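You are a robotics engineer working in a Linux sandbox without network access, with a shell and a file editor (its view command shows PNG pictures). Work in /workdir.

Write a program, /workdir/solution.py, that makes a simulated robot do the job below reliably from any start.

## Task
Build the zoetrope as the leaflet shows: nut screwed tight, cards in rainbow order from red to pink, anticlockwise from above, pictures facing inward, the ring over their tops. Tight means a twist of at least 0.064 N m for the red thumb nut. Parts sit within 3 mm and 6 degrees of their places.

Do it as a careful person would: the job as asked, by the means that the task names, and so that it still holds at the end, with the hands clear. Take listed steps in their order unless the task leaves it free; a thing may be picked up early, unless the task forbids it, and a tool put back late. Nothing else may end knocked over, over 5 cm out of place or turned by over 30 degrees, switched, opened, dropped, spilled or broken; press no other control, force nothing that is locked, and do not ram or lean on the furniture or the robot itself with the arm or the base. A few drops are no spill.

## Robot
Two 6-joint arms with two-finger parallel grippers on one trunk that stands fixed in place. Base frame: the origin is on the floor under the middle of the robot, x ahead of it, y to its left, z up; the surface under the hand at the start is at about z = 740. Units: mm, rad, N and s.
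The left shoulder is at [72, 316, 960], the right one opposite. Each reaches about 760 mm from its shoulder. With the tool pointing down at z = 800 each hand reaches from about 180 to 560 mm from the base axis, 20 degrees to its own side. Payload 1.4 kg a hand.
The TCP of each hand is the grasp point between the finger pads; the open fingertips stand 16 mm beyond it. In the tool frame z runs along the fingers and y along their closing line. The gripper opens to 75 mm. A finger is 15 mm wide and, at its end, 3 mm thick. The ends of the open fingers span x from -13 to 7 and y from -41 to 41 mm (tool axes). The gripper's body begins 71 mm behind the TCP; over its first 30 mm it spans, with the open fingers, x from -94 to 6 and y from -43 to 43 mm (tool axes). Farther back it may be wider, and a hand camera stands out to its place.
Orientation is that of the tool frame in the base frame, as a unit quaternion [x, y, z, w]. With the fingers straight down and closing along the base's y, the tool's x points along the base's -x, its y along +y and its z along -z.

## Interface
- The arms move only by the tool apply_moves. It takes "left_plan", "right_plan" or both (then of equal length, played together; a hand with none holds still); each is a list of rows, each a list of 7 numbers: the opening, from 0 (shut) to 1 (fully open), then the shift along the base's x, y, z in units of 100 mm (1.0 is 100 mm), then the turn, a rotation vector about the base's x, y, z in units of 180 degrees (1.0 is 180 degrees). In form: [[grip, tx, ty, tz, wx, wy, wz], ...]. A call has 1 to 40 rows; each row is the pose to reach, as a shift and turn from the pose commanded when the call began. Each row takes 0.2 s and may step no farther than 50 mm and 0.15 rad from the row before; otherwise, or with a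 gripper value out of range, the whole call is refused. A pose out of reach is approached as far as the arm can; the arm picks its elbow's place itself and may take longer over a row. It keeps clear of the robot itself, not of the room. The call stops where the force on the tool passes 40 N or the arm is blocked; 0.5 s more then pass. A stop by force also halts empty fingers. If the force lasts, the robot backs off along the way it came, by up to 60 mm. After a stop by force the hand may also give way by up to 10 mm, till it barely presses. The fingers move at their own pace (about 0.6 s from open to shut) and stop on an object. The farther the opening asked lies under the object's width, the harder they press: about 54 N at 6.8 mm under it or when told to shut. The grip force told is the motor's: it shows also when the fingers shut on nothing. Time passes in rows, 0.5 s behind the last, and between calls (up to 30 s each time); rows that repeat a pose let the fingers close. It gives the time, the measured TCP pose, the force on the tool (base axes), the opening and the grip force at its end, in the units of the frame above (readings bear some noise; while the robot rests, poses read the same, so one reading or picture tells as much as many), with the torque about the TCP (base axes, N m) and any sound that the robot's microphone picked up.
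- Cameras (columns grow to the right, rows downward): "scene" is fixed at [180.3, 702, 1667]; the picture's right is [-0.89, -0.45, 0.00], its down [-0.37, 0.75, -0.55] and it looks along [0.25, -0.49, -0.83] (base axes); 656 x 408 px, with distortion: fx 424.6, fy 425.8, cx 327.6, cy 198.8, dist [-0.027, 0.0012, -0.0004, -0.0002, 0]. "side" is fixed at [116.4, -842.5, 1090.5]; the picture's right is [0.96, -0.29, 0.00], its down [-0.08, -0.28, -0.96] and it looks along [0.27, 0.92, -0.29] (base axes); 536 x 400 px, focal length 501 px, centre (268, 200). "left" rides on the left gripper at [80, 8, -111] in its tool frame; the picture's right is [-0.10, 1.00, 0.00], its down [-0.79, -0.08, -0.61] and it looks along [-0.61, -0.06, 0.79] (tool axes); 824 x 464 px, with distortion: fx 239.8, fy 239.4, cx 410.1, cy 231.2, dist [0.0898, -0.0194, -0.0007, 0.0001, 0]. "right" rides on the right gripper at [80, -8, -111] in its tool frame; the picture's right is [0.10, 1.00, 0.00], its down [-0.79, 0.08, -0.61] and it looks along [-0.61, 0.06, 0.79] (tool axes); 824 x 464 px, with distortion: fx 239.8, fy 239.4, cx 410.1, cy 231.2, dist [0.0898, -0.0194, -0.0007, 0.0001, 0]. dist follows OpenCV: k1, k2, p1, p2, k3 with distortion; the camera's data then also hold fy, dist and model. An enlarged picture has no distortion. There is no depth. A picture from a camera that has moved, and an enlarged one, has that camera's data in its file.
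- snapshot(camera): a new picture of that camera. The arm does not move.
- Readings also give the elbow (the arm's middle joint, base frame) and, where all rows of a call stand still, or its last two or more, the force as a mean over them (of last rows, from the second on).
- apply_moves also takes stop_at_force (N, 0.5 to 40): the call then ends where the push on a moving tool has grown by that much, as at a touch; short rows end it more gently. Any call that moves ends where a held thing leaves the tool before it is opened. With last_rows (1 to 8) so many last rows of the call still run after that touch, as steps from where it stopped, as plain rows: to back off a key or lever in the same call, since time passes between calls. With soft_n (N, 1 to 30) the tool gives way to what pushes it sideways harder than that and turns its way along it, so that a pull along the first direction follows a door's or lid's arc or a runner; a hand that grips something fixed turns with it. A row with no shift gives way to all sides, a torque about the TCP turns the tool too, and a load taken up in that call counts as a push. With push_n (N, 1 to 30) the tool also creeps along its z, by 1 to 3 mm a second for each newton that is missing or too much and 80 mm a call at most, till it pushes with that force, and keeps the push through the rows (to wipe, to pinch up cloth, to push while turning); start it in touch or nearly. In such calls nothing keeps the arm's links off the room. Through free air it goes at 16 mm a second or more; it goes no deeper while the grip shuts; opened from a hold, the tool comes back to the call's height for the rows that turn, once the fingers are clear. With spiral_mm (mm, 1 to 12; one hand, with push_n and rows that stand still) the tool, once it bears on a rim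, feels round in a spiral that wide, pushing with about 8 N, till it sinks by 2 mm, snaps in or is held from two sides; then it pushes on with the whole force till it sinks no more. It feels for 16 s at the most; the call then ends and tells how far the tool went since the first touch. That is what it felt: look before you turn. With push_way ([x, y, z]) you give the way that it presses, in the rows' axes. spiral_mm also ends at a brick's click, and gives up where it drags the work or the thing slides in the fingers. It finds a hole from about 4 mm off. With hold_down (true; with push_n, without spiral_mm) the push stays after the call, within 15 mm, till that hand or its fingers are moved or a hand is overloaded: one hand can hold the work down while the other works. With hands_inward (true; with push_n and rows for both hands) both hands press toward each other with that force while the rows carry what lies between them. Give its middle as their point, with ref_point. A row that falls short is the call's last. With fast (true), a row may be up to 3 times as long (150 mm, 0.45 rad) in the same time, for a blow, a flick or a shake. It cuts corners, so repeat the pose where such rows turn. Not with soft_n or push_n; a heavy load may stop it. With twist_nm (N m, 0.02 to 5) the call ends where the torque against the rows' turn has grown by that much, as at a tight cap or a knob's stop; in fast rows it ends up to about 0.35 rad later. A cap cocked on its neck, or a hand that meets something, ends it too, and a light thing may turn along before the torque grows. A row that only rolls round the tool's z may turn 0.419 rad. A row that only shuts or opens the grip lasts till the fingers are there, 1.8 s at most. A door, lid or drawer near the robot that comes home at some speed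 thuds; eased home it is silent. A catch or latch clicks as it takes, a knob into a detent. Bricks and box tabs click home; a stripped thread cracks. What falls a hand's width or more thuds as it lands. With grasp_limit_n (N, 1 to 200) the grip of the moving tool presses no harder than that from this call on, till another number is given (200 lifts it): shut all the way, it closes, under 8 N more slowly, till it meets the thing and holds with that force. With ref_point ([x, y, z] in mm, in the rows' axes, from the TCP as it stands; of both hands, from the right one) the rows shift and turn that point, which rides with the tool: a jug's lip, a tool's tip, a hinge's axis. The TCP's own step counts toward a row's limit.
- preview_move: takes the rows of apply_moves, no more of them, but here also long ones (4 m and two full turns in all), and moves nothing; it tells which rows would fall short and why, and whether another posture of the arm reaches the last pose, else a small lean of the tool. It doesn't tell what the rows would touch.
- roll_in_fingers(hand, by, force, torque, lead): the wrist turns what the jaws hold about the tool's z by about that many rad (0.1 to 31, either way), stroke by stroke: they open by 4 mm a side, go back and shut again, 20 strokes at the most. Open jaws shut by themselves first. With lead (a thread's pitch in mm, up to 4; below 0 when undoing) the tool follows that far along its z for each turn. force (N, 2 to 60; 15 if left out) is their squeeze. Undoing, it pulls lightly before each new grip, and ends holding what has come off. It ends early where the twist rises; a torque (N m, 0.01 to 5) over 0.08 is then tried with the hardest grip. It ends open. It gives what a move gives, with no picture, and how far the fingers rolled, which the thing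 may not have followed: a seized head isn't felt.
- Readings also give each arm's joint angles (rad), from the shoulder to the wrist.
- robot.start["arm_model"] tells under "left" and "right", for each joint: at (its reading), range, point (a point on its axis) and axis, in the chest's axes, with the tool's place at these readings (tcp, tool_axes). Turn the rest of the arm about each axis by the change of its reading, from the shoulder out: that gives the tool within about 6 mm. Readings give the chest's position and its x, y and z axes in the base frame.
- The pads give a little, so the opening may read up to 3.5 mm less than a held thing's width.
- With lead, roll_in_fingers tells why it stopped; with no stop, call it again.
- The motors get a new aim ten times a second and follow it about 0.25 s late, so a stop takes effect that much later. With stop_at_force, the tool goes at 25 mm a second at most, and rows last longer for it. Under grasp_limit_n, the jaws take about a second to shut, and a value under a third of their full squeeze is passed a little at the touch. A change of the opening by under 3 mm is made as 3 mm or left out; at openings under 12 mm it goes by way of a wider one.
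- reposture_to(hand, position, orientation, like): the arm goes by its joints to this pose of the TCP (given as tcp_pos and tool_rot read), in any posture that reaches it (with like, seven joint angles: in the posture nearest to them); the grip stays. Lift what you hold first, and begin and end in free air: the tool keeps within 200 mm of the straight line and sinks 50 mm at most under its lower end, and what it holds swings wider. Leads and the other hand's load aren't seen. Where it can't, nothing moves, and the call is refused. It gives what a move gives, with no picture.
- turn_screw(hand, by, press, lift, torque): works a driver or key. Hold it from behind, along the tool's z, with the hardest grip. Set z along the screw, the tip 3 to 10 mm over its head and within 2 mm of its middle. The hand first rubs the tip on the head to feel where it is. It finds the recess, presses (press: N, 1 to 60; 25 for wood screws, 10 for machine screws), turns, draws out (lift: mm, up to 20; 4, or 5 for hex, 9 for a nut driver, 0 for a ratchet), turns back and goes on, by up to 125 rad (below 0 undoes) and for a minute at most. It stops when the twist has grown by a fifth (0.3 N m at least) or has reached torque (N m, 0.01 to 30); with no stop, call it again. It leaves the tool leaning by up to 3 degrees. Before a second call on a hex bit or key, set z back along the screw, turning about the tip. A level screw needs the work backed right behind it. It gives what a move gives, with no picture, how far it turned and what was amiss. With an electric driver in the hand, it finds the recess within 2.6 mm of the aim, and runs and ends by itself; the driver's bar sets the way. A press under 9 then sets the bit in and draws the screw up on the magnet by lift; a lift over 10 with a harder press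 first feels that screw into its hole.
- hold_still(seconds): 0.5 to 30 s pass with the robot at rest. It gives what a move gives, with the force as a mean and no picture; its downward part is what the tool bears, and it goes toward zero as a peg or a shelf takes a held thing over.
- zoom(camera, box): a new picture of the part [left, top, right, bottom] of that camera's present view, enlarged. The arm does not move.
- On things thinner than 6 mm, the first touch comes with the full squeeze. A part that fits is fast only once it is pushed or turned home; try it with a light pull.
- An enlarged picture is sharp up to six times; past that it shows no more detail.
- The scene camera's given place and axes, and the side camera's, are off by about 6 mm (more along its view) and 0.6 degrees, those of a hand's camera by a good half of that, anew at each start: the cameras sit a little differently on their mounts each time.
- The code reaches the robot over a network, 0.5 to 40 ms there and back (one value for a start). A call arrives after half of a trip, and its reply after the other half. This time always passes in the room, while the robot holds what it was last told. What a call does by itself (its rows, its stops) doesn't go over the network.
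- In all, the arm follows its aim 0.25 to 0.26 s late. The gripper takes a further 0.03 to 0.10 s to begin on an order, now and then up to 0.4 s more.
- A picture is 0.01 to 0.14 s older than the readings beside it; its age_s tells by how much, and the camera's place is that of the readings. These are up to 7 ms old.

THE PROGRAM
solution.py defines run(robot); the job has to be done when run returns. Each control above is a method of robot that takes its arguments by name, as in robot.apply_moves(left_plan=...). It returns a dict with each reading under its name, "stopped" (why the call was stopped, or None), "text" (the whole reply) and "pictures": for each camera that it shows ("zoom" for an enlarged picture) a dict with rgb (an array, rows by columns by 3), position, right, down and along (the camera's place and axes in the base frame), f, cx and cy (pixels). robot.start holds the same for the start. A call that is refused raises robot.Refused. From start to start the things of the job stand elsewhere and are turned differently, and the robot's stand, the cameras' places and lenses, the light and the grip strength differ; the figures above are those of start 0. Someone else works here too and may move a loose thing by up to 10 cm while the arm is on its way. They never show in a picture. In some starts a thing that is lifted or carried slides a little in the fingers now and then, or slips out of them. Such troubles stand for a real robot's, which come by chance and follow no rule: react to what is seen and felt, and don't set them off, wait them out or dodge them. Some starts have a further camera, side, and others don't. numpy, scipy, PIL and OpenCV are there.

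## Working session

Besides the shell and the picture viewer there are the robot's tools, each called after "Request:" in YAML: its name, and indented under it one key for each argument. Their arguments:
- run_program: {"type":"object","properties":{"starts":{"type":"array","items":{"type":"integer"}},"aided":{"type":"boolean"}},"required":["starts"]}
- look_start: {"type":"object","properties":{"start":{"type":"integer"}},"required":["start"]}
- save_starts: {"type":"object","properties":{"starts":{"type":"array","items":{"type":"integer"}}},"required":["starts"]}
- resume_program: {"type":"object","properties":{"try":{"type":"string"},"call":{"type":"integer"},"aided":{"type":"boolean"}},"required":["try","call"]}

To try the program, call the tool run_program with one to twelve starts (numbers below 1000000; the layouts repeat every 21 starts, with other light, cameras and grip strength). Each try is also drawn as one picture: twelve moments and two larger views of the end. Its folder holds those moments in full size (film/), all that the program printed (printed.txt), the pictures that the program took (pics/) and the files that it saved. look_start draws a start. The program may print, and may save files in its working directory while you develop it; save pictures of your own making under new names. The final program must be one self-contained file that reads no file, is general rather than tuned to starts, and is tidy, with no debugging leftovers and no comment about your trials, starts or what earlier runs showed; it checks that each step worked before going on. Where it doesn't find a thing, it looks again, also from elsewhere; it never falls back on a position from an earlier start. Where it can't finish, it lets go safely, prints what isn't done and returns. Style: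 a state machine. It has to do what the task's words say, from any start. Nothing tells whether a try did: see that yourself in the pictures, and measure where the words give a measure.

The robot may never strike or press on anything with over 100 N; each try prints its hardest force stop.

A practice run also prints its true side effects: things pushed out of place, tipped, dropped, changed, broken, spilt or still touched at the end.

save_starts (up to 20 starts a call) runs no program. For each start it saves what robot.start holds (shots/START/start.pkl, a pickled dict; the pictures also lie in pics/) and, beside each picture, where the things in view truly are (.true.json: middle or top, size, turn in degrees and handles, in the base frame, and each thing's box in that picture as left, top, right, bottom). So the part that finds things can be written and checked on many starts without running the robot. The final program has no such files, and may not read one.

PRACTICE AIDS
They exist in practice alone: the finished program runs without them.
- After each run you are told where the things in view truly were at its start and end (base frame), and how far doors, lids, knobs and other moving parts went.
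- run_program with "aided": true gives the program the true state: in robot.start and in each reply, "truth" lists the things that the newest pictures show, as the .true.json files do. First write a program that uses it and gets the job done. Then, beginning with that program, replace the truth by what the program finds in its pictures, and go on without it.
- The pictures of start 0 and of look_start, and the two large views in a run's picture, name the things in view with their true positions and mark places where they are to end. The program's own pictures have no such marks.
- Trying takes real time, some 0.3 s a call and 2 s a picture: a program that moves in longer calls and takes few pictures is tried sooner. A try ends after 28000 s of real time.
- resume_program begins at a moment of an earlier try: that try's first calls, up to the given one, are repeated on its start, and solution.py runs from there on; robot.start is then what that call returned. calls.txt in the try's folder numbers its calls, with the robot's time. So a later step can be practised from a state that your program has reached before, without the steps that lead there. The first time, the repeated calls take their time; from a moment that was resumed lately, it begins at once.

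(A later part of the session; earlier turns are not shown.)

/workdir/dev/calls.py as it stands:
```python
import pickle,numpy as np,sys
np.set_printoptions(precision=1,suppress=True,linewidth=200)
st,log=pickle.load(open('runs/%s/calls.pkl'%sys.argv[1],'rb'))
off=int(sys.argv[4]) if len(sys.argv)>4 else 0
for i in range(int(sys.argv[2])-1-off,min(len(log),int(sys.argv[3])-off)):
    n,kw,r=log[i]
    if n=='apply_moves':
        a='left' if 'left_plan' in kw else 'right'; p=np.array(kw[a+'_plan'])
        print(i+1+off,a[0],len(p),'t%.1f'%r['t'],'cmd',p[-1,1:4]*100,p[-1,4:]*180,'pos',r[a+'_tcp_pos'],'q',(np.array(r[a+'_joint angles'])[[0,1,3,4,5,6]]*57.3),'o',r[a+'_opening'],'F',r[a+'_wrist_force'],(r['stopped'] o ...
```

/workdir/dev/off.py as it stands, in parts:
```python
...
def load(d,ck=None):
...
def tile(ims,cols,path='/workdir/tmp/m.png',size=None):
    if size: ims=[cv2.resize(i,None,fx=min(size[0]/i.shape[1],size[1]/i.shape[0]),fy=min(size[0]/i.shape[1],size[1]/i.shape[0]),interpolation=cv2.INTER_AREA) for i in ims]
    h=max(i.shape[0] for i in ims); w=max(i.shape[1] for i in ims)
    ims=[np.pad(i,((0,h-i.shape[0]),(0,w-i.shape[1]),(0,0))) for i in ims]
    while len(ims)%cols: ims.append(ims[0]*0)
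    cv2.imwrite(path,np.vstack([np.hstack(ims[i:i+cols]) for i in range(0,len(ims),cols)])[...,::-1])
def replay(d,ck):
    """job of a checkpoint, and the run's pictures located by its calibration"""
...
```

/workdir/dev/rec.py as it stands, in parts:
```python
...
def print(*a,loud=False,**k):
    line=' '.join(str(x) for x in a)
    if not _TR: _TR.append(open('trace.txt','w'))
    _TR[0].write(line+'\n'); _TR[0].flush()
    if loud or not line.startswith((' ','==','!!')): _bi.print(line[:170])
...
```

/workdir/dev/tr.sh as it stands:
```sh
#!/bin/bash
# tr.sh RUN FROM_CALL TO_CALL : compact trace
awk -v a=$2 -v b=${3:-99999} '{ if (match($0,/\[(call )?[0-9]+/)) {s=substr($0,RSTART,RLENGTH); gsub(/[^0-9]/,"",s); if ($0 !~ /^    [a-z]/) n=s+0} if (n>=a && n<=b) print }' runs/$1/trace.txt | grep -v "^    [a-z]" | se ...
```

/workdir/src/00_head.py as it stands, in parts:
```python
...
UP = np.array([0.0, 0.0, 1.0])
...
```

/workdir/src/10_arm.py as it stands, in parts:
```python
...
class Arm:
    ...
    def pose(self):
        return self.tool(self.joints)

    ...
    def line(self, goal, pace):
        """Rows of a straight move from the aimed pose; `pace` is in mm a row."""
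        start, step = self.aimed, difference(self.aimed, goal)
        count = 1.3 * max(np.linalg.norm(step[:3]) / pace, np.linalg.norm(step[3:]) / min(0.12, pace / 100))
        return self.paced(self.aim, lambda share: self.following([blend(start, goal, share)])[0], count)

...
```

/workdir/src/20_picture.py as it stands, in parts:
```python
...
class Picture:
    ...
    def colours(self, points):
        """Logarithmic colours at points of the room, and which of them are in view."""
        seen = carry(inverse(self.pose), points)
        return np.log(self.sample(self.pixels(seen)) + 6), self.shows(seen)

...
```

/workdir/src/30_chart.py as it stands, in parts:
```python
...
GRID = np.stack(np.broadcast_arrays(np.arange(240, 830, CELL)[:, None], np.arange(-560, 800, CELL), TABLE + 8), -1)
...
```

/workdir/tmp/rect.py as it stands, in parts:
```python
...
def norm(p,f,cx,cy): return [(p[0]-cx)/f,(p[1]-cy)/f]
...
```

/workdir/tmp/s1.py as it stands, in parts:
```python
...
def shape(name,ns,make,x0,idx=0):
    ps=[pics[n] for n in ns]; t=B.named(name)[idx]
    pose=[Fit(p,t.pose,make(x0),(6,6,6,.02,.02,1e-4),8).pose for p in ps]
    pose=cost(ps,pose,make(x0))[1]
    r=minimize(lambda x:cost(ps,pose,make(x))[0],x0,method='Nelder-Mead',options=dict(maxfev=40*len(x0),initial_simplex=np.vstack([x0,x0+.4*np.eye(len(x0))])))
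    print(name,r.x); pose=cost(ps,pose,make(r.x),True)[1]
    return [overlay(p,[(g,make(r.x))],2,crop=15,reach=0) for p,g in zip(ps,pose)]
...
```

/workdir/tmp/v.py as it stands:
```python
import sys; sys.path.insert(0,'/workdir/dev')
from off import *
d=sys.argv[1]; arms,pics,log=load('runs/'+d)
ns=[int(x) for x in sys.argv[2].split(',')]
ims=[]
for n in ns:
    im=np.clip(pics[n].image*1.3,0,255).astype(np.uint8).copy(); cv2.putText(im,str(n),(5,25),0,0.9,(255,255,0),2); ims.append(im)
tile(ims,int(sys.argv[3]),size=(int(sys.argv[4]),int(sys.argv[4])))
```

View /workdir/tmp/m.png

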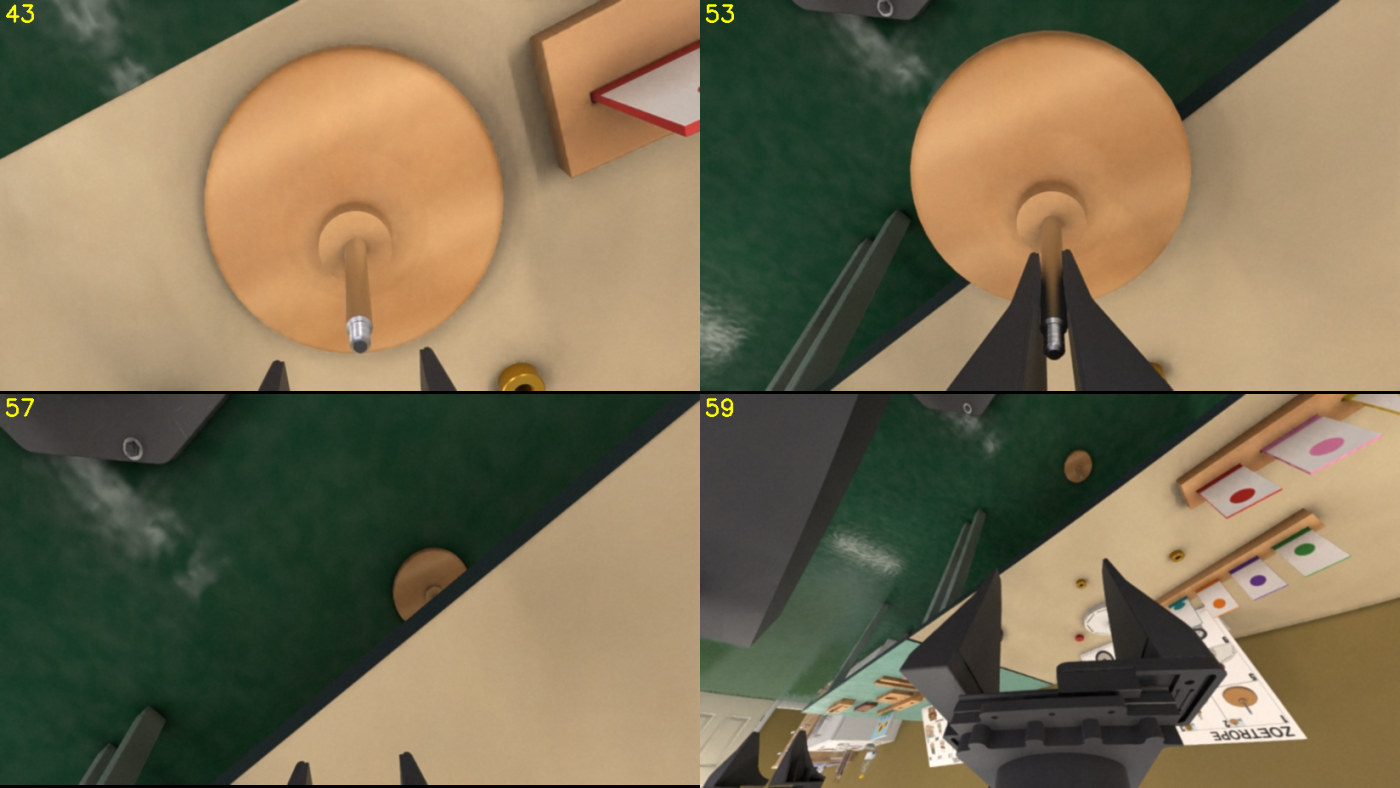

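```bash
cd /workdir && cat dev/off.py dev/rec.py; ls runs | tr '\n' ' '; cat shots/11/*.true.json 2>/dev/null | head -c 1500; ls shots/11 shots/11/*
```

```text
"""offline harness: loads src and a recorded run"""
import sys,glob,pickle,os,json,time,numpy as np,cv2
sys.path.insert(0,'/workdir/dev')
from kin import layout
for _f in sorted(glob.glob('/workdir/src/*.py')):
    exec(compile(open(_f).read(),_f,'exec'),globals())
np.set_printoptions(precision=2,suppress=True,linewidth=170)
class Fake:
    def __init__(s,st): s.start=st
exec(open('/workdir/dev/rec.py').read()); del print
def load(d,ck=None):
    st,log=pickle.load(open(d+'/calls.pkl','rb'))
    r=Fake(st)
    if ck:
        global STATE
        STATE=thaw(open(ck,'rb').read(),r); B=getattr(STATE,'hands',STATE); arms={a.name:a for a in B.arms}; n0=int(ck.split('_')[-1][:-4])
    else: arms={n:Arm(r,n) for n in('left','right')}; n0=0
    pics={}; files=[f for f in sorted(glob.glob(d+'/pics/*.png'),key=lambda f:int(os.path.basename(f).split('_')[0])) if not os.path.basename(f).startswith('000_')]
    files=files[len(files)-sum(l[0] in('zoom','snapshot') for l in log):]
    for i,(name,kw,rep) in enumerate(log):
        if 'left_tcp_pos' in rep:
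            for a in arms.values():
                if name not in('zoom','snapshot') : a.read(rep)
        if name in('zoom','snapshot'): f=files.pop(0)
        if name in('zoom','snapshot') and kw['camera'] in arms:
            key='zoom' if name=='zoom' else kw['camera']
            data=dict(rep['pictures'][key]); data['rgb']=cv2.imread(f)[...,::-1]
            p=arms[kw['camera']].placed(data); p.n=i+1+n0; p.zoom=name=='zoom'; pics[p.n]=p
    return arms,pics,log
def truth(s):
    out={}
    for t in layout(s%21): out.setdefault(t['name'],[]).append(t)
    return out
def overlay(p,items,scale=2,crop=None,gain=1.3,margin=0.015,reach=3,camera=None):
    """items: list of (pose, outlines)"""
    im=np.clip(p.image*gain,0,255).astype(np.uint8); im=cv2.resize(im,None,fx=scale,fy=scale,interpolation=cv2.INTER_CUBIC)
    allp=[]
    for pose,ol in items:
        ic=inverse(p.pose if camera is None else camera)@pose
        for o in ol(inverse(ic)[:3,3]):
            seen=carry(ic,o.points); px=p.pixels(seen)[p.shows(seen,margin)]; allp.append(px)
            for u in px: cv2.circle(im,tuple(((u+.5)*scale*16-8).round().astype(int)),20,(0,255,0),-1,cv2.LINE_AA,4)
        if reach:
            sg=Sighting.of_edges(p,ic,ol,reach,margin)
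            for u in sg.targets: cv2.circle(im,tuple(((u+.5)*scale*16-8).round().astype(int)),14,(255,0,255),-1,cv2.LINE_AA,4)
    if crop:
        px=np.vstack(allp)
        if len(px):
            lo=np.maximum(0,(px.min(0)-crop)*scale).astype(int); hi=((px.max(0)+crop)*scale).astype(int); im=im[lo[1]:hi[1],lo[0]:hi[0]]
    return im
def tile(ims,cols,path='/workdir/tmp/m.png',size=None):
    if size: ims=[cv2.resize(i,None,fx=min(size[0]/i.shape[1],size[1]/i.shape[0]),fy=min(size[0]/i.shape[1],size[1]/i.shape[0]),interpolation=cv2.INTER_AREA) for i in ims]
    h=max(i.shape[0] for i in ims); w=max(i.shape[1] for i in ims)
    ims=[np.pad(i,((0,h-i.shape[0]),(0,w-i.shape[1]),(0,0))) for i in ims]
    while len(ims)%cols: ims.append(ims[0]*0)
    cv2.imwrite(path,np.vstack([np.hstack(ims[i:i+cols]) for i in range(0,len(ims),cols)])[...,::-1])
def replay(d,ck):
    """job of a checkpoint, and the run's pictures located by its calibration"""
    d='/workdir/runs/'+d
    st,log=pickle.load(open(d+'/calls.pkl','rb'))
    job=thaw(open(d+'/ck_%04d.pkl'%ck,'rb').read(),Fake(st))
    arms,pics,log=load(d); A={a.name:a for a in job.hands.arms}
    for p in pics.values(): p.arm=A[p.arm.name]; p.locate()
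    return job,pics,log


# ---- development recorder
import pickle as _pk, base64 as _b64, zlib as _zl, io as _io
np.set_printoptions(precision=2, suppress=True, linewidth=170)
import builtins as _bi
_TR=[]
def print(*a,loud=False,**k):
    line=' '.join(str(x) for x in a)
    if not _TR: _TR.append(open('trace.txt','w'))
    _TR[0].write(line+'\n'); _TR[0].flush()
    if loud or not line.startswith((' ','==','!!')): _bi.print(line[:170])
class Recorder:
    def __init__(s,robot,n=0):
        s._r=robot; s.start=robot.start; s.Refused=robot.Refused; s.log=[]; s.n=n; s.truth=[]; s.t=0; s.note(robot.start)
    def note(s,r):
        if r.get('truth'): s.truth=r['truth']
    def __getattr__(s,name):
        if name.startswith('__'): raise AttributeError(name)
        f=getattr(s._r,name)
        def call(**kw):
            r=f(**kw); s.n+=1; s.note(r)
            if r.get('stopped'):
                print('   [call %d] STOPPED'%s.n,r['stopped'])
                pass
            extra=[l for l in r.get('text','').split('\n') if name not in('zoom','snapshot') and not l.startswith(('left_','right_','t:','chest','stopped in row','stops so far','left joints allow','right joints allow'))]
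            if extra: print('   [call %d %s]'%(s.n,name),' / '.join(extra)[:400])
            s.log.append((name,kw,{k:(v if k!='pictures' else {c:{a:b for a,b in p.items() if a!='rgb'} for c,p in v.items()}) for k,v in r.items()}))
            if 't' in r: s.t=r['t']
            return r
        return call
    def dump(s):
        _pk.dump(({k:v for k,v in s.start.items()},s.log),open('calls.pkl','wb'))
def _classes():
    return {k:v for k,v in globals().items() if isinstance(v,type)}
def freeze(obj):
    """plain-data copy of the program's objects"""
    memo={}; C={v:k for k,v in _classes().items()}
    def go(o):
        if isinstance(o,Recorder): return ('#robot',)
        if isinstance(o,Kind): return ('#kind',[k for k,v in KINDS.items() if v is o][0])
        if type(o) in C:
            if id(o) in memo: return ('#ref',id(o))
            memo[id(o)]=1
            return ('#obj',id(o),C[type(o)],{k:go(v) for k,v in o.__dict__.items() if k not in('image','reply','blind','screens') and not callable(v)})
        if isinstance(o,(list,tuple,set)): return ('#seq',type(o).__name__,[go(v) for v in o])
        if isinstance(o,dict): return ('#dict',[(go(k),go(v)) for k,v in o.items()])
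        return ('#val',o)
    return _pk.dumps(go(obj))
def thaw(blob,robot):
    memo={}; C=_classes()
    def go(t):
        if t[0]=='#robot': return robot
        if t[0]=='#kind': return KINDS[t[1]]
        if t[0]=='#ref': return memo[t[1]]
        if t[0]=='#obj':
            o=memo[t[1]]=C[t[2]].__new__(C[t[2]])
            for k,v in t[3].items(): setattr(o,k,go(v))
            return o
        if t[0]=='#seq': return {'list':list,'tuple':tuple,'set':set}[t[1]](go(v) for v in t[2])
        if t[0]=='#dict': return {go(k):go(v) for k,v in t[1]}
        return t[1]
    return go(_pk.loads(blob))
def checkpoint(robot,obj,label):
    open('ck_%04d.pkl'%robot.n,'wb').write(freeze(obj)); print('== checkpoint %d t=%.0f %s'%(robot.n,robot.t,label))
CHECKPOINT=None
STRICT=False
002_start0 003_start0 004_start0 005_start0 006_start0 006_start5 007_start0 008_start0 008_start21 009_start0 009_start11 009_start13 009_start17 009_start18 009_start3 010_start0 011_start0 012_start0 013_start0 014_start0 015_start0 016_start0 017_start0 018_start0 019_start0 020_start0 021_start0 022_start0 023_start0 024_start0 025_start0 026_start0 027_start0 028_start0 029_start0 029_start1 029_start5 029_start6 030_start0 030_start1 030_start5 030_start6 031_start0 031_start1 031_start5 031_start6 032_start10 032_start11 032_start17 032_start18 032_start2 032_start3 032_start4 032_start7 032_start8 032_start9 shots/11/start.pkl

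shots/11:
pics
start.pkl

shots/11/pics:
000_left.json
000_left.png
000_left.true.json
000_right.json
000_right.png
000_right.true.json
000_scene.json
000_scene.png
000_scene.true.json
000_side.json
000_side.png
000_side.true.json
```

```bash
cd /workdir && cat > tmp/edge.py <<'E'
import sys; sys.path.insert(0,'/workdir/dev')
from off import *
ims=[]
for d in ['031_start0','031_start1','032_start2','032_start3','032_start4','031_start5','031_start6','032_start7','032_start8','032_start9','032_start10','032_start11','032_start18']:
    cks=sorted(glob.glob('/workdir/runs/%s/ck_*.pkl'%d))
    if not cks: continue
    ck=int(cks[0][-8:-4])
    if ck>60: continue
    job,pics,log=replay(d,ck)
    P=[p for n,p in pics.items() if n<=ck and not p.zoom]
    acc=np.zeros(GRID.shape); w=np.zeros(GRID.shape[:2])
    for p in P:
        p.screens=[]
        c,sh=p.colours(GRID-8*UP); rays=p.pose[:3,3]-GRID; st=(rays[...,2]/np.linalg.norm(rays,axis=-1))**8*sh
        acc+=np.exp(c)*st[...,None]; w+=st
    im=np.clip(acc/(w[...,None]+1e-9)*1.2,0,255).astype(np.uint8)[::-1,::-1].copy()
    for x in (300,400,500,600,700): cv2.line(im,(0,int(im.shape[0]-1-(x-240)/3)),(8,int(im.shape[0]-1-(x-240)/3)),(255,255,0))
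    cv2.putText(im,d,(10,15),0,0.5,(255,255,0))
    ims.append(im)
tile(ims,4)
E
python3 tmp/edge.py
```

```text
(no output)
```

View /workdir/tmp/m.png

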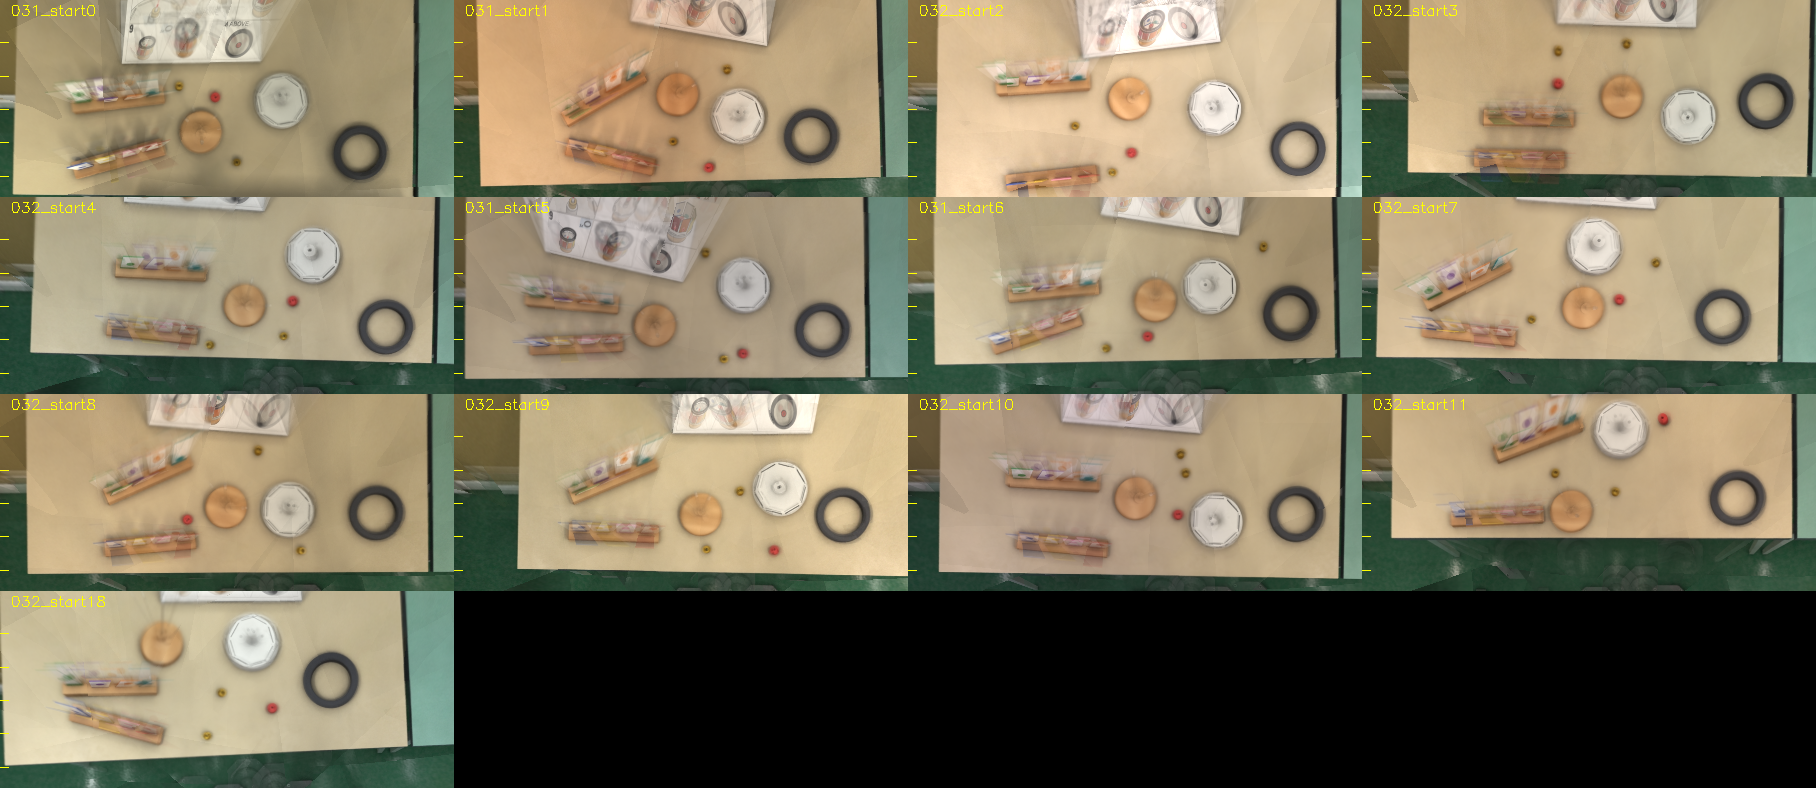

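View /workdir/runs/032_start9/film.png

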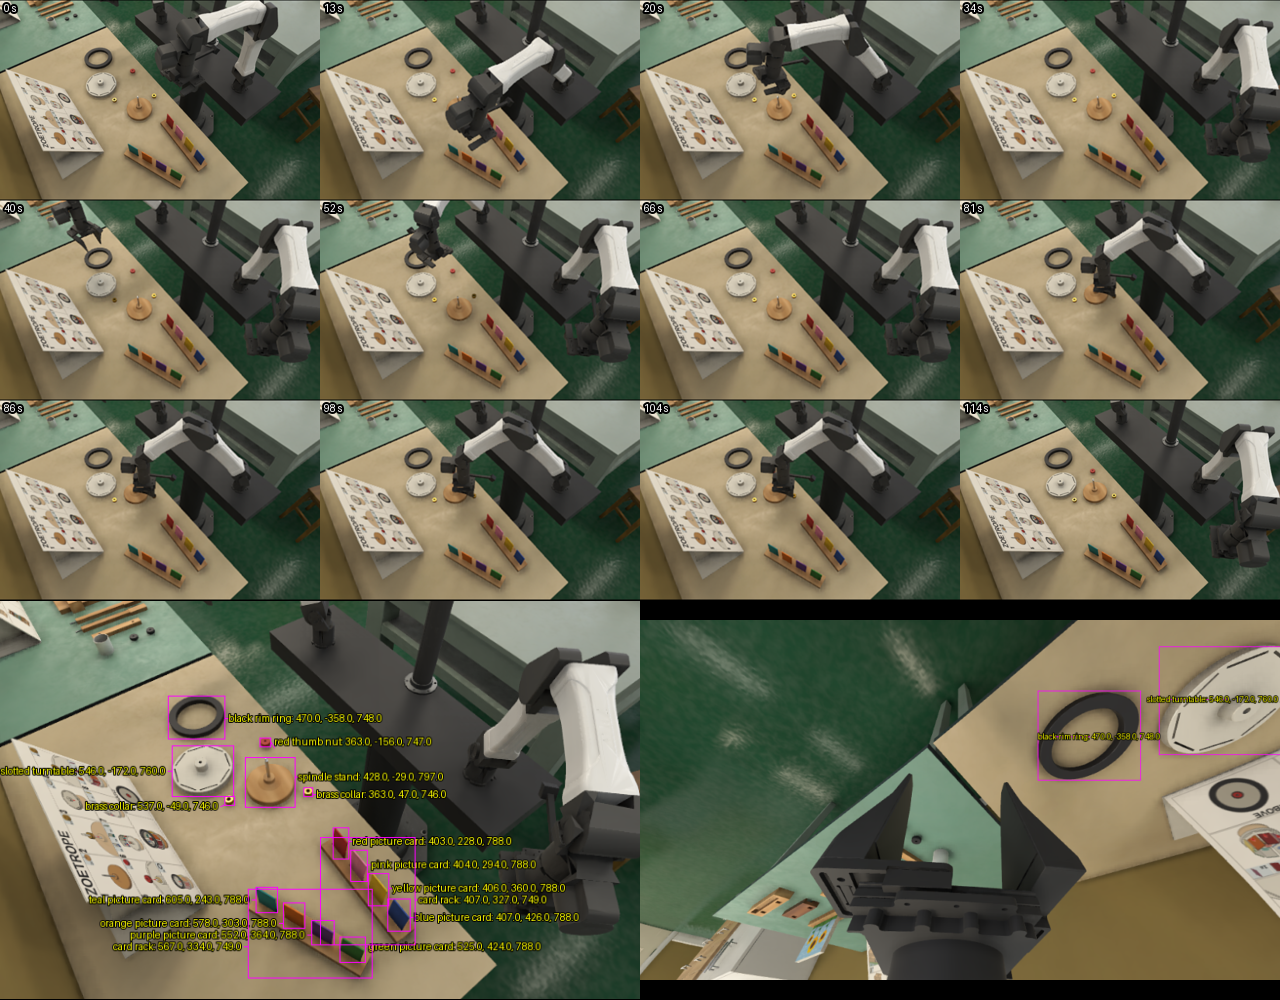

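```bash
cd /workdir && cat runs/032_start4/printed.txt | cut -c1-110; grep "== check" runs/032_start4/trace.txt; grep "^    [a-z]" runs/032_start4/trace.txt | head -8;  dev/tr.sh 032_start4 0 | awk '/next: draw_rack/{f=1} f' | head -90
```

```text
draw_rack: the left arm was stopped: stopped in row 15 (left hand): the force on the tool passed its limit at 
draw_rack: the left arm was stopped: stopped in row 15 (left hand): the force on the tool passed its limit at 
draw_rack: the left arm was stopped: stopped in row 14 (left hand): the force on the tool passed its limit at 
draw_rack: the left arm was stopped: stopped in row 15 (left hand): the force on the tool passed its limit at 
draw_rack: the left arm was stopped: stopped in row 15 (left hand): the force on the tool passed its limit at 
draw_rack: the left arm was stopped: stopped in row 15 (left hand): the force on the tool passed its limit at 
draw_rack: the left arm was stopped: stopped in row 15 (left hand): the force on the tool passed its limit at 
draw_rack: the left arm was stopped: stopped in row 14 (left hand): the force on the tool passed its limit at 
draw_rack: the left arm was stopped: stopped in row 16 (left hand): the force on the tool passed its limit at 
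draw_rack: the left arm was stopped: stopped in row 14 (left hand): the force on the tool passed its limit at 
insert_card: the left arm cannot reach along its way
insert_card: the left arm cannot reach along its way
insert_card: the left arm cannot reach along its way
insert_card: the left arm cannot reach along its way
insert_card: the left arm cannot reach along its way
insert_card: the left arm cannot reach along its way
insert_card: the left arm cannot reach along its way
Not done: the step 'insert_card' and those after it.
== checkpoint 41 t=70 next: place_stand (cpu 9)
== checkpoint 55 t=88 next: mount_lower_collar (cpu 0)
== checkpoint 83 t=118 next: make_room (cpu 1)
== checkpoint 98 t=141 next: mount_turntable (cpu 5)
== checkpoint 152 t=191 next: mount_upper_collar (cpu 2)
== checkpoint 175 t=219 next: start_nut (cpu 2)
== checkpoint 202 t=253 next: tighten_nut (cpu 2)
== checkpoint 286 t=403 next: insert_card (cpu 5)
== checkpoint 310 t=435 next: insert_card (cpu 2)
== checkpoint 310 t=435 next: draw_rack (cpu 0)
== checkpoint 319 t=457 next: insert_card (cpu 2)
== checkpoint 319 t=457 next: draw_rack (cpu 0)
== checkpoint 328 t=474 next: insert_card (cpu 1)
== checkpoint 328 t=474 next: draw_rack (cpu 0)
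== checkpoint 350 t=512 next: insert_card (cpu 1)
== checkpoint 350 t=512 next: draw_rack (cpu 0)
== checkpoint 359 t=529 next: insert_card (cpu 1)
== checkpoint 359 t=529 next: draw_rack (cpu 0)
== checkpoint 376 t=557 next: insert_card (cpu 1)
== checkpoint 376 t=557 next: draw_rack (cpu 0)
== checkpoint 386 t=575 next: insert_card (cpu 1)
== checkpoint 386 t=575 next: draw_rack (cpu 0)
== checkpoint 395 t=591 next: insert_card (cpu 1)
== checkpoint 395 t=591 next: draw_rack (cpu 0)
== checkpoint 417 t=626 next: insert_card (cpu 1)
== checkpoint 417 t=626 next: draw_rack (cpu 0)
== checkpoint 426 t=643 next: insert_card (cpu 1)
== checkpoint 426 t=643 next: draw_rack (cpu 0)
== checkpoint 443 t=670 next: insert_card (cpu 1)
== checkpoint 443 t=670 next: draw_rack (cpu 0)
== checkpoint 453 t=687 next: insert_card (cpu 1)
== checkpoint 453 t=687 next: draw_rack (cpu 0)
== checkpoint 468 t=712 next: insert_card (cpu 1)
== checkpoint 468 t=712 next: draw_rack (cpu 0)
== checkpoint 493 t=751 next: insert_card (cpu 1)
== checkpoint 493 t=751 next: draw_rack (cpu 0)
== checkpoint 508 t=776 next: insert_card (cpu 1)
== checkpoint 508 t=776 next: draw_rack (cpu 0)
== checkpoint 518 t=792 next: insert_card (cpu 1)
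== checkpoint 518 t=792 next: draw_rack (cpu 0)
== checkpoint 527 t=807 next: insert_card (cpu 1)
== checkpoint 527 t=807 next: draw_rack (cpu 0)
== checkpoint 537 t=824 next: insert_card (cpu 1)
== checkpoint 537 t=824 next: draw_rack (cpu 0)
== checkpoint 546 t=839 next: insert_card (cpu 1)
== checkpoint 546 t=839 next: draw_rack (cpu 0)
== checkpoint 556 t=855 next: insert_card (cpu 1)
== checkpoint 556 t=855 next: draw_rack (cpu 0)
== checkpoint 565 t=871 next: insert_card (cpu 1)
== checkpoint 565 t=871 next: draw_rack (cpu 0)
== checkpoint 574 t=886 next: insert_card (cpu 1)
== checkpoint 578 t=892 next: draw_rack (cpu 0)
== checkpoint 587 t=910 next: insert_card (cpu 1)
    stand [500.98  67.42 740.  ]
    turntable [ 645.11 -139.71  740.  ]
    ring [ 436.15 -355.21  740.  ]
    nut [513.38 -78.3  740.  ]
    collar [410.79 -50.35 740.  ]
    collar [385.1  170.27 740.  ]
    rack [424.19 343.7  740.  ]
    rack [606.15 318.55 740.  ]
== checkpoint 310 t=435 next: draw_rack (cpu 0)
 [310 t=435] drag(rack, [-64.96 -2.22 0.])
 [312] look rack [-0. -3.01 -0.72] [0.01 -0.02 0.04] 0.85 at [609.16 318.39 739.28]
 [316] look rack [-0. -11.28 0.56] [-0. 0.01 0.26] 0.18 at [555.47 315.63 739.84]
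 [316 t=453] find_again(rack)
 [319] look rack [1.96 -6.37 -0.67] [0.03 0.07 0.35] 0.87 at [603.46 317.63 739.33]
== checkpoint 319 t=457 next: insert_card (cpu 2)
== checkpoint 319 t=457 next: draw_rack (cpu 0)
 [319 t=457] drag(rack, [-64.97 -2.12 0.])
 [321] look rack [-0. -2.25 -1.4] [0.01 -0.03 0.28] 1.00 at [605.71 317.52 737.93]
 [325] look rack [0. 0. 0.] [0. 0. 0.] 0.00 at [540.74 315.4 737.93]
 [325 t=470] find_again(rack)
 [328] look rack [1.85 -6.42 -0.75] [0.04 0.04 0.48] 0.87 at [603.51 317.51 739.25]
== checkpoint 328 t=474 next: insert_card (cpu 1)
== checkpoint 328 t=474 next: draw_rack (cpu 0)
 [328 t=474] drag(rack, [-64.97 -2.1 0.])
 [330] look rack [-0.01 -2.95 -2.75] [0.02 -0.01 0.21] 1.00 at [606.45 317.37 736.49]
 [call 332] STOPPED stopped in row 15 (left hand): the force on the tool passed its limit at 40 N (the readings are from after the stop); th
!! TROUBLE at call 332
draw_rack: the left arm was stopped: stopped in row 15 (left hand): the force on the tool passed its limit at 40 N (the readings are from af
 [334 t=487] drag(rack, [-64.97 -2.08 0.])
 [336] look rack [0. 1.2 -0.25] [0. 0.01 -0.08] 1.00 at [605.25 317.41 736.25]
 [call 338] STOPPED stopped in row 15 (left hand): the force on the tool passed its limit at 40 N (the readings are from after the stop); th
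!! TROUBLE at call 338
draw_rack: the left arm was stopped: stopped in row 15 (left hand): the force on the tool passed its limit at 40 N (the readings are from af
 [340 t=497] drag(rack, [-64.97 -2.09 0.])
 [342] look rack [0. -0.42 0.01] [0. 0.01 0.08] 1.00 at [605.67 317.4 736.26]
 [347] look rack [0. 0. 0.] [0. 0. 0.] 0.00 at [540.7 315.31 736.26]
 [347 t=507] find_again(rack)
 [350] look rack [1.44 -8.78 -0.95] [0.01 0.07 0.45] 0.87 at [602.85 316.98 739.05]
== checkpoint 350 t=512 next: insert_card (cpu 1)
== checkpoint 350 t=512 next: draw_rack (cpu 0)
 [350 t=512] drag(rack, [-64.97 -2.04 0.])
 [352] look rack [0.06 -2.71 -1.81] [0.01 -0.03 0.35] 1.00 at [605.55 316.92 737.23]
 [356] look rack [0. -14.38 0.75] [-0. 0. 0.14] 0.20 at [554.95 314.33 737.98]
 [356 t=525] find_again(rack)
 [359] look rack [1.03 -7.13 -0.67] [0.04 0.01 0.87] 0.87 at [601.18 316.66 739.33]
== checkpoint 359 t=529 next: insert_card (cpu 1)
== checkpoint 359 t=529 next: draw_rack (cpu 0)
 [359 t=529] drag(rack, [-64.97 -2.01 0.])
 [361] look rack [-0. -2.75 -2.67] [0.02 -0.01 0.32] 1.00 at [603.92 316.55 736.67]
 [call 363] STOPPED stopped in row 14 (left hand): the force on the tool passed its limit at 40 N (the readings are from after the stop); th
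!! TROUBLE at call 363
draw_rack: the left arm was stopped: stopped in row 14 (left hand): the force on the tool passed its limit at 40 N (the readings are from af
 [365 t=542] drag(rack, [-64.97 -1.99 0.])
 [367] look rack [0. 1.19 -0.48] [0. 0. -0.38] 1.00 at [602.74 316.59 736.19]
 [373] look rack [-0.01 -3.16 0.15] [-0. -0.06 -3.06] 0.18 at [540.93 314.47 736.33]
 [373 t=554] find_again(rack)
 [376] look rack [2.1 -7.07 -0.51] [0.03 0.04 0.52] 0.87 at [586.25 314.35 739.49]
== checkpoint 376 t=557 next: insert_card (cpu 1)
== checkpoint 376 t=557 next: draw_rack (cpu 0)
 [376 t=557] drag(rack, [-49.98 -1.37 0.])
 [378] look rack [-0.01 -2.95 -2.66] [0.02 -0.01 0.34] 1.00 at [589.18 314.05 736.83]
 [383] look rack [0. -2.09 0.1] [-0. -0. -0.17] 0.18 at [541.28 312.49 736.92]
 [383 t=570] find_again(rack)
 [386] look rack [1.38 -8.21 -0.43] [0.02 0.06 0.55] 0.90 at [587.31 313.52 739.57]
== checkpoint 386 t=575 next: insert_card (cpu 1)
== checkpoint 386 t=575 next: draw_rack (cpu 0)
 [386 t=575] drag(rack, [-49.98 -1.29 0.])
 [388] look rack [-0.03 -2.79 -2.85] [0.02 -0.01 0.36] 1.00 at [590.09 313.23 736.72]
 [392] look rack [-0. -1.33 0.06] [-0. -0.01 -0.4] 0.18 at [541.43 311.82 736.78]
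 [392 t=587] find_again(rack)
 [395] look rack [1.12 -7.57 -0.65] [0.03 0.03 0.55] 0.90 at [586.64 313.33 739.35]
== checkpoint 395 t=591 next: insert_card (cpu 1)
== checkpoint 395 t=591 next: draw_rack (cpu 0)
 [395 t=591] drag(rack, [-49.98 -1.27 0.])
 [397] look rack [-0.02 -3.65 -2.84] [0.02 -0.01 0.37] 1.00 at [590.27 312.96 736.51]
 [call 399] STOPPED stopped in row 15 (left hand): the force on the tool passed its limit at 40 N (the readings are from after the stop); th
!! TROUBLE at call 399
draw_rack: the left arm was stopped: stopped in row 15 (left hand): the force on the tool passed its limit at 40 N (the readings are from af
 [401 t=604] drag(rack, [-49.98 -1.23 0.])
 [403] look rack [0. 0.68 -0.66] [0. 0.06 -0.44] 1.00 at [589.6 313.02 735.85]
 [call 406] STOPPED stopped in row 15 (left hand): the force on the tool passed its limit at 40 N (the readings are from after the stop); th
!! TROUBLE at call 406
draw_rack: the left arm was stopped: stopped in row 15 (left hand): the force on the tool passed its limit at 40 N (the readings are from af
 [408 t=614] drag(rack, [-49.98 -1.24 0.])
 [410] look rack [0. 0.15 0.54] [-0. 0.02 0.07] 1.00 at [589.45 313.04 736.39]
 [414] look rack [-0. 0.63 -0.03] [0. -0. -0.17] 0.18 at [538.84 311.86 736.37]
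 [414 t=622] find_again(rack)
 [417] look rack [0.87 -8.32 -0.65] [0.02 0.03 0.44] 0.90 at [584.36 313. 739.35]
== checkpoint 417 t=626 next: insert_card (cpu 1)
== checkpoint 417 t=626 next: draw_rack (cpu 0)
 [417 t=626] drag(rack, [-49.98 -1.25 0.])
 [419] look rack [-0.01 -2.91 -2.77] [0.02 -0.02 0.4] 1.00 at [587.26 312.71 736.58]
 [423] look rack [0. -1.67 0.08] [-0. -0.01 -0.54] 0.18 at [538.94 311.31 736.66]
 [423 t=639] find_again(rack)
 [426] look rack [0.85 -5.54 -0.47] [0.03 0.05 0.31] 0.90 at [584.6 313.26 739.53]
== checkpoint 426 t=643 next: insert_card (cpu 1)
== checkpoint 426 t=643 next: draw_rack (cpu 0)
 [426 t=643] drag(rack, [-49.98 -1.27 0.])
```

```bash
cd /workdir && python3 dev/calls.py 032_start4 310 334; python3 tmp/v.py 032_start4 312,316,318,319 2 700
```

```text
311 l 40 t445.2 cmd [ 271.6  282.2 -125.3] [-23.8   0.2 172.5] pos [579.8, 333.7, 791.9] q [-10.3  50.1  80.2  31.3  84.5  82.8] o 0.0 F [1.5, 1.0, 2.2] 
313 l 4 t446.6 cmd [  2.7  -1.3 -20.8] [-0.1  0.1  0.1] pos [581.9, 332.2, 769.7] q [-10.1  53.1  80.1  28.5  84.5  83. ] o 0.0 F [-4.3, -1.5, 1.2] 
314 l 23 t451.8 cmd [-66.2  -4.   -1.8] [ 0. -0. -0.] pos [516.3, 328.7, 766.5] q [-11.1  41.6 103.1  17.2  84.5  82.4] o 0.0 F [-0.6, -0.2, -1.4] 
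315 l 3 t452.9 cmd [ 0.4  0.2 21.8] [ 0. -0.  0.] pos [516.1, 328.7, 788.2] q [-11.1  38.6 102.5  20.8  84.5  82.2] o 0.0 F [-0.5, -0.1, -1.5] 
317 l 17 t457.1 cmd [-71.1  -5.8 166.2] [ 21.6   5.8 -82.9] pos [445.9, 322.6, 954.5] q [-4.4 27.3 75.7 68.3 88.3  3.2] o 75.0 F [5.6, 1.4, 2.2] 
320 l 18 t462.4 cmd [ 131.5    9.9 -166.1] [-21.6  -5.8  83. ] pos [576.8, 331.7, 791.0] q [-10.1  49.5  81.6  30.5  84.7  83.1] o 0.0 F [0.1, -0.3, 1.4] 
322 l 4 t463.8 cmd [  2.2  -0.4 -21.3] [-0.   0.1  0.3] pos [578.8, 331.6, 769.4] q [-10.   52.4  81.5  27.9  84.7  83.5] o 0.0 F [-2.9, -0.5, 1.5] 
323 l 23 t469.0 cmd [-66.4  -4.9  -2. ] [ 0.1 -0.  -0. ] pos [512.2, 326.5, 764.9] q [-10.8  41.1 104.5  16.4  84.8  83.1] o 0.0 F [-0.2, -1.1, -0.9] 
324 l 3 t470.1 cmd [ 0.4  0.2 21.8] [ 0. -0.  0.] pos [514.0, 327.5, 786.4] q [-10.9  38.4 103.2  20.3  84.8  82.9] o 0.0 F [-0.3, 1.2, -1.0] 
326 l 17 t474.2 cmd [-71.1  -5.5 167.5] [ 21.6   5.8 -83.4] pos [442.0, 321.9, 955.4] q [-4.3 26.4 76.7 68.1 88.5  3.2] o 74.9 F [1.4, -0.4, -2.1] 
329 l 18 t479.5 cmd [ 135.    10.5 -166.1] [-21.6  -5.8  83.2] pos [577.6, 332.5, 791.0] q [-10.1  49.8  80.7  31.3  84.8  83.4] o 0.0 F [0.3, -0.2, 2.2] 
331 l 4 t480.9 cmd [  2.1  -1.3 -22.7] [-0.1 -0.2  0.1] pos [579.0, 331.2, 767.6] q [-9.9 52.7 81.2 28.  84.8 83.5] o 0.0 F [-2.9, 0.4, 1.2] 
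332 l 23 t484.4 cmd [-65.7  -4.   -1.9] [0.1 0.3 0.1] pos [532.4, 327.7, 749.7] q [-10.4  46.9  97.5  18.4  84.9  84.1] o 0.0 F [-4.1, 0.5, 1.1] stopped in row 15 (left hand): the force on the tool passed 
333 l 1 t485.3 cmd [0. 0. 0.] [0. 0. 0.] pos [536.1, 328.7, 751.6] q [-10.6  47.   97.1  18.   84.5  83.9] o 12.0 F [1.2, 0.3, 5.9] 
334 l 7 t487.3 cmd [-18.5  -1.3  37.4] [ 0.1 -1.1 -1. ] pos [510.1, 326.5, 782.9] q [-11.   38.8 103.3  20.8  84.3  82.2] o 12.0 F [2.8, -0.6, -1.5] 
```

View /workdir/tmp/m.png

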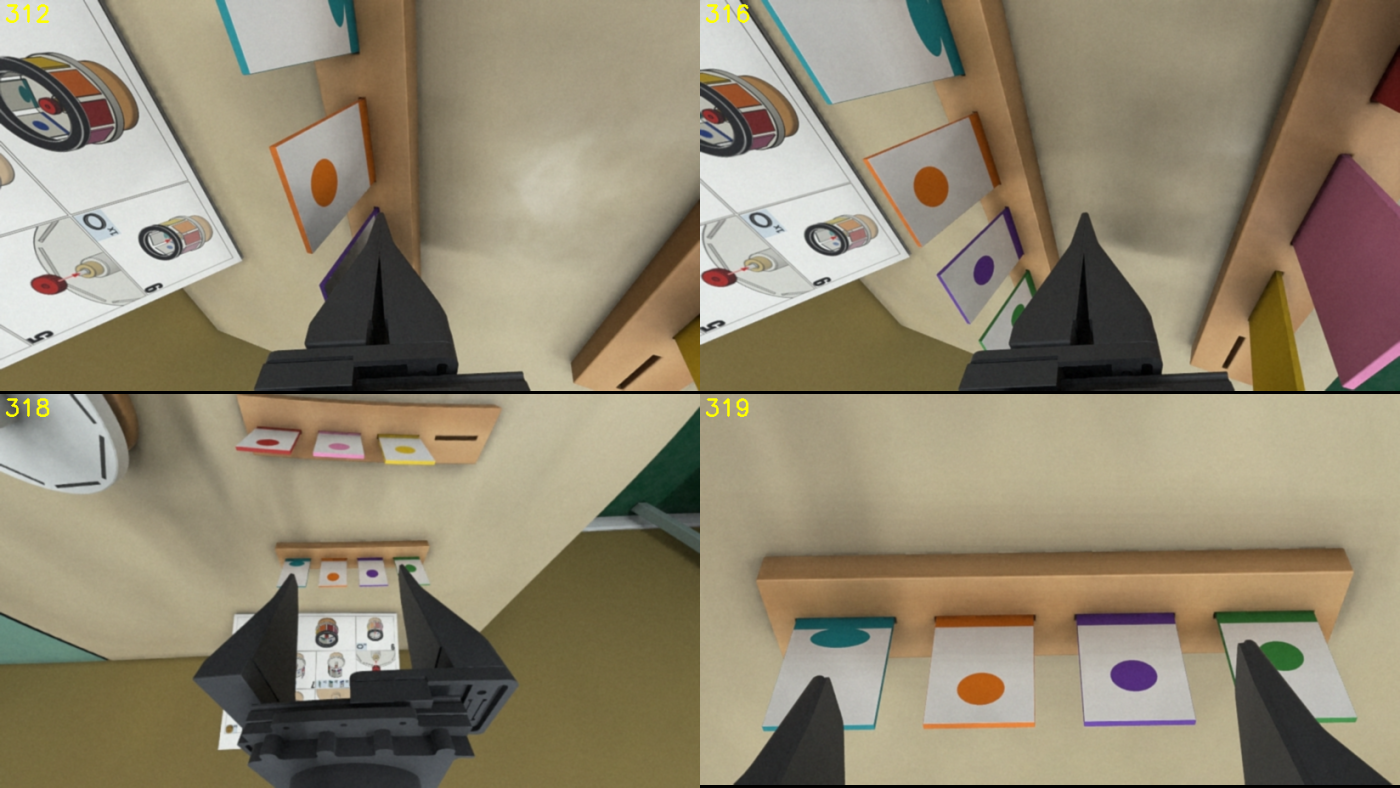

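```bash
cd /workdir && cat > tmp/rows.py <<'E'
import sys,pickle,numpy as np
np.set_printoptions(precision=1,suppress=True,linewidth=170)
st,log=pickle.load(open('/workdir/runs/%s/calls.pkl'%sys.argv[1],'rb'))
for n in sys.argv[2].split(','):
    name,kw,rep=log[int(n)-1]
    for k,v in kw.items():
        if 'plan' in k: print(np.array(v)*(75,100,100,100,180,180,180))
    print(rep['text'])
E
python3 tmp/rows.py 032_start4 332; ls dev; cat runs/028_start0/printed.txt | head -40; cat runs/027_start0/printed.txt | head -40
```

```text
[[   0.   -11.7    0.5  -12.5    0.3    3.1   -0.1]
 [   0.   -24.2   -0.1  -22.3    0.4    5.9   -0.2]
 [   0.   -37.    -0.8  -31.6    0.5    8.8   -0.4]
 [   0.   -50.    -1.5  -40.2    0.5   11.6   -0.6]
 [   0.   -50.    -1.5  -40.2    0.5   11.6   -0.6]
 [   0.   -55.1   -1.9  -39.7    0.5   11.6   -0.6]
 [   0.   -60.2   -2.4  -39.2    0.5   11.6   -0.6]
 [   0.   -65.3   -2.8  -38.7    0.5   11.6   -0.6]
 [   0.   -70.4   -3.2  -38.2    0.5   11.6   -0.6]
 [   0.   -75.4   -3.6  -37.7    0.5   11.5   -0.6]
 [   0.   -80.5   -4.1  -37.2    0.5   11.5   -0.6]
 [   0.   -85.6   -4.5  -36.7    0.5   11.5   -0.6]
 [   0.   -90.6   -4.9  -36.3    0.5   11.5   -0.6]
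 [   0.   -95.6   -5.3  -35.8    0.5   11.4   -0.6]
 [   0.  -100.7   -5.8  -35.3    0.5   11.4   -0.6]
 [   0.  -105.7   -6.2  -34.8    0.4   11.4   -0.6]
 [   0.  -110.7   -6.6  -34.3    0.4   11.4   -0.6]
 [   0.  -115.7   -7.1  -33.9    0.4   11.3   -0.6]
 [   0.  -115.7   -7.1  -33.9    0.4   11.3   -0.6]
 [   0.  -102.9   -6.2  -26.8    0.4    8.6   -0.4]
 [   0.   -90.2   -5.4  -19.1    0.3    5.8   -0.2]
 [   0.   -77.8   -4.7  -10.8    0.2    3.    -0.1]
 [   0.   -65.7   -4.    -1.9    0.1    0.3    0.1]]
t: 484.4
left_tcp_pos: [532.4, 327.7, 749.7]
left_tool_rot: [0.721, -0.675, 0.125, -0.094]
left_wrist_force: [-4.1, 0.5, 1.1]
left_ft_torque: [-0.04, -0.03, 0.04]
left_opening: 0.0
left_grasp_force: 0.0
left_joint angles: [-0.182, 0.819, 0.0, 1.702, 0.321, 1.482, 1.468]
left_elbow: [269.1, 337.9, 1140.9]
right_tcp_pos: [285.7, -517.7, 987.8]
right_tool_rot: [0.375, 0.926, -0.01, 0.028]
right_wrist_force: [-0.5, 0.0, 0.0]
right_ft_torque: [0.02, 0.03, 0.02]
right_opening: 46.2
right_grasp_force: 0.1
right_joint angles: [-0.768, 0.274, 0.0, 1.473, 1.335, 1.569, 0.002]
right_elbow: [126.1, -362.9, 1214.0]
left joints allow a turn about the tool's z of: [3.665, -0.524]
chest position: [0.0, -0.1, 960.0]
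chest axes: [[1.0, 0.0, 0.0], [0.0, 1.0, 0.0], [0.0, 0.0, 1.0]]
stops so far: 1, the hardest at 40 N
stopped in row 15 (left hand): the force on the tool passed its limit at 40 N (the readings are from after the stop); the commanded pose is now the measured one
base.py
build.py
calls.py
common.py
e1.py
e10.py
e11.py
e12.py
e13.py
e14.py
e15.py
e16.py
e17.py
e18.py
e19.py
e2.py
e20.py
e21.py
e3.py
e4.py
e5.py
e6.py
e7.py
e8.py
e9.py
ed.py
kin.py
kin_core.py
main.py
models.py
off.py
ps.py
rec.py
sheet.py
tr.sh
vis.py
   [4] fit calibrate_fingers finger step [2.41 1.61 2.71] [ 0. -0. -0.] share 0.97 at [2.41 1.61 2.71]
   [24] fit calibrate_fingers finger step [-2.09  2.06  5.2 ] [-0. -0.  0.] share 0.88 at [-2.09  2.06  5.2 ]
== checkpoint 41 t=73 next: place_stand (cpu 10)
    stand [432.63 198.67 740.  ]
    turntable [520.75 -43.15 740.  ]
    ring [ 370.12 -279.34  740.  ]
    nut [534.73 156.06 740.  ]
    collar [342.42  89.53 740.  ]
    collar [567.53 264.72 740.  ]
    rack [352.56 442.47 740.  ]
    rack [527.02 443.52 740.  ]
    red card [378.5  346.93 745.  ]
    pink card [361.21 410.63 745.  ]
    yellow card [343.92 474.32 745.  ]
    blue card [326.63 538.02 745.  ]
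    teal card [538.63 345.21 745.  ]
    orange card [530.89 410.75 745.  ]
    purple card [523.16 476.3  745.  ]
    green card [515.42 541.84 745.  ]
 [41 t=73] bring(collar)
 [41 t=73] pick(left, collar, tilt0)
   [43] fit look collar step [ 1.68 -1.42  0.4 ] [0.02 0.06 0.  ] share 1.00 at [344.1   88.11 740.4 ]
   [50] fit look_at_load collar step [ 1.11 -0.88 -0.9 ] [ 0.19  0.02 -0.  ] share 1.00 at [344.38  86.78 763.55]
 [50 t=86] put(left, [340. -15. 740.])
   [call 51] STOPPED stopped in row 7 (left hand): the held thing left the tool; the commanded pose is now the measured one
!! TROUBLE at call 51
place_stand: the left arm was stopped: stopped in row 7 (left hand): the held thing left the tool; the commanded pose is now the measured one
 [51 t=88] find_again(collar)
   [54] fit find_in collar step [ 1.63  2.98 -1.74] [-0.01  0.   -0.  ] share 1.00 at [375.14  11.63 738.26]
 [54 t=98] bring(collar)
!! TROUBLE at call 54
place_stand: the collar is out of reach
 [54 t=98] bring(collar)
!! TROUBLE at call 54
place_stand: the collar is out of reach
 [54 t=98] bring(collar)
!! TROUBLE at call 54
place_stand: the collar is out of reach
 [54 t=98] bring(collar)
!! TROUBLE at call 54
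== checkpoint 367 t=417 over rack
pressed 368 tip-G [ 9.97  0.7  -4.42] lag [10.89  2.17 -5.88] [-4.7  0.7 12.6] 
pulled 370 tip-G [ 6.04  2.91 -7.69] lag [36.75  7.86 -9.15] [ 2.4  1.4 12.6] 
pulled 372 tip-G [ -2.2    2.75 -10.38] lag [ 48.38  10.02 -11.84] [ 5.2 -0.8 12.7] 
up 374 tip-G [-46.82  -7.54 -13.52] lag [  3.75  -0.27 -44.97] [ 2.7  0.8 -2.3] 
```

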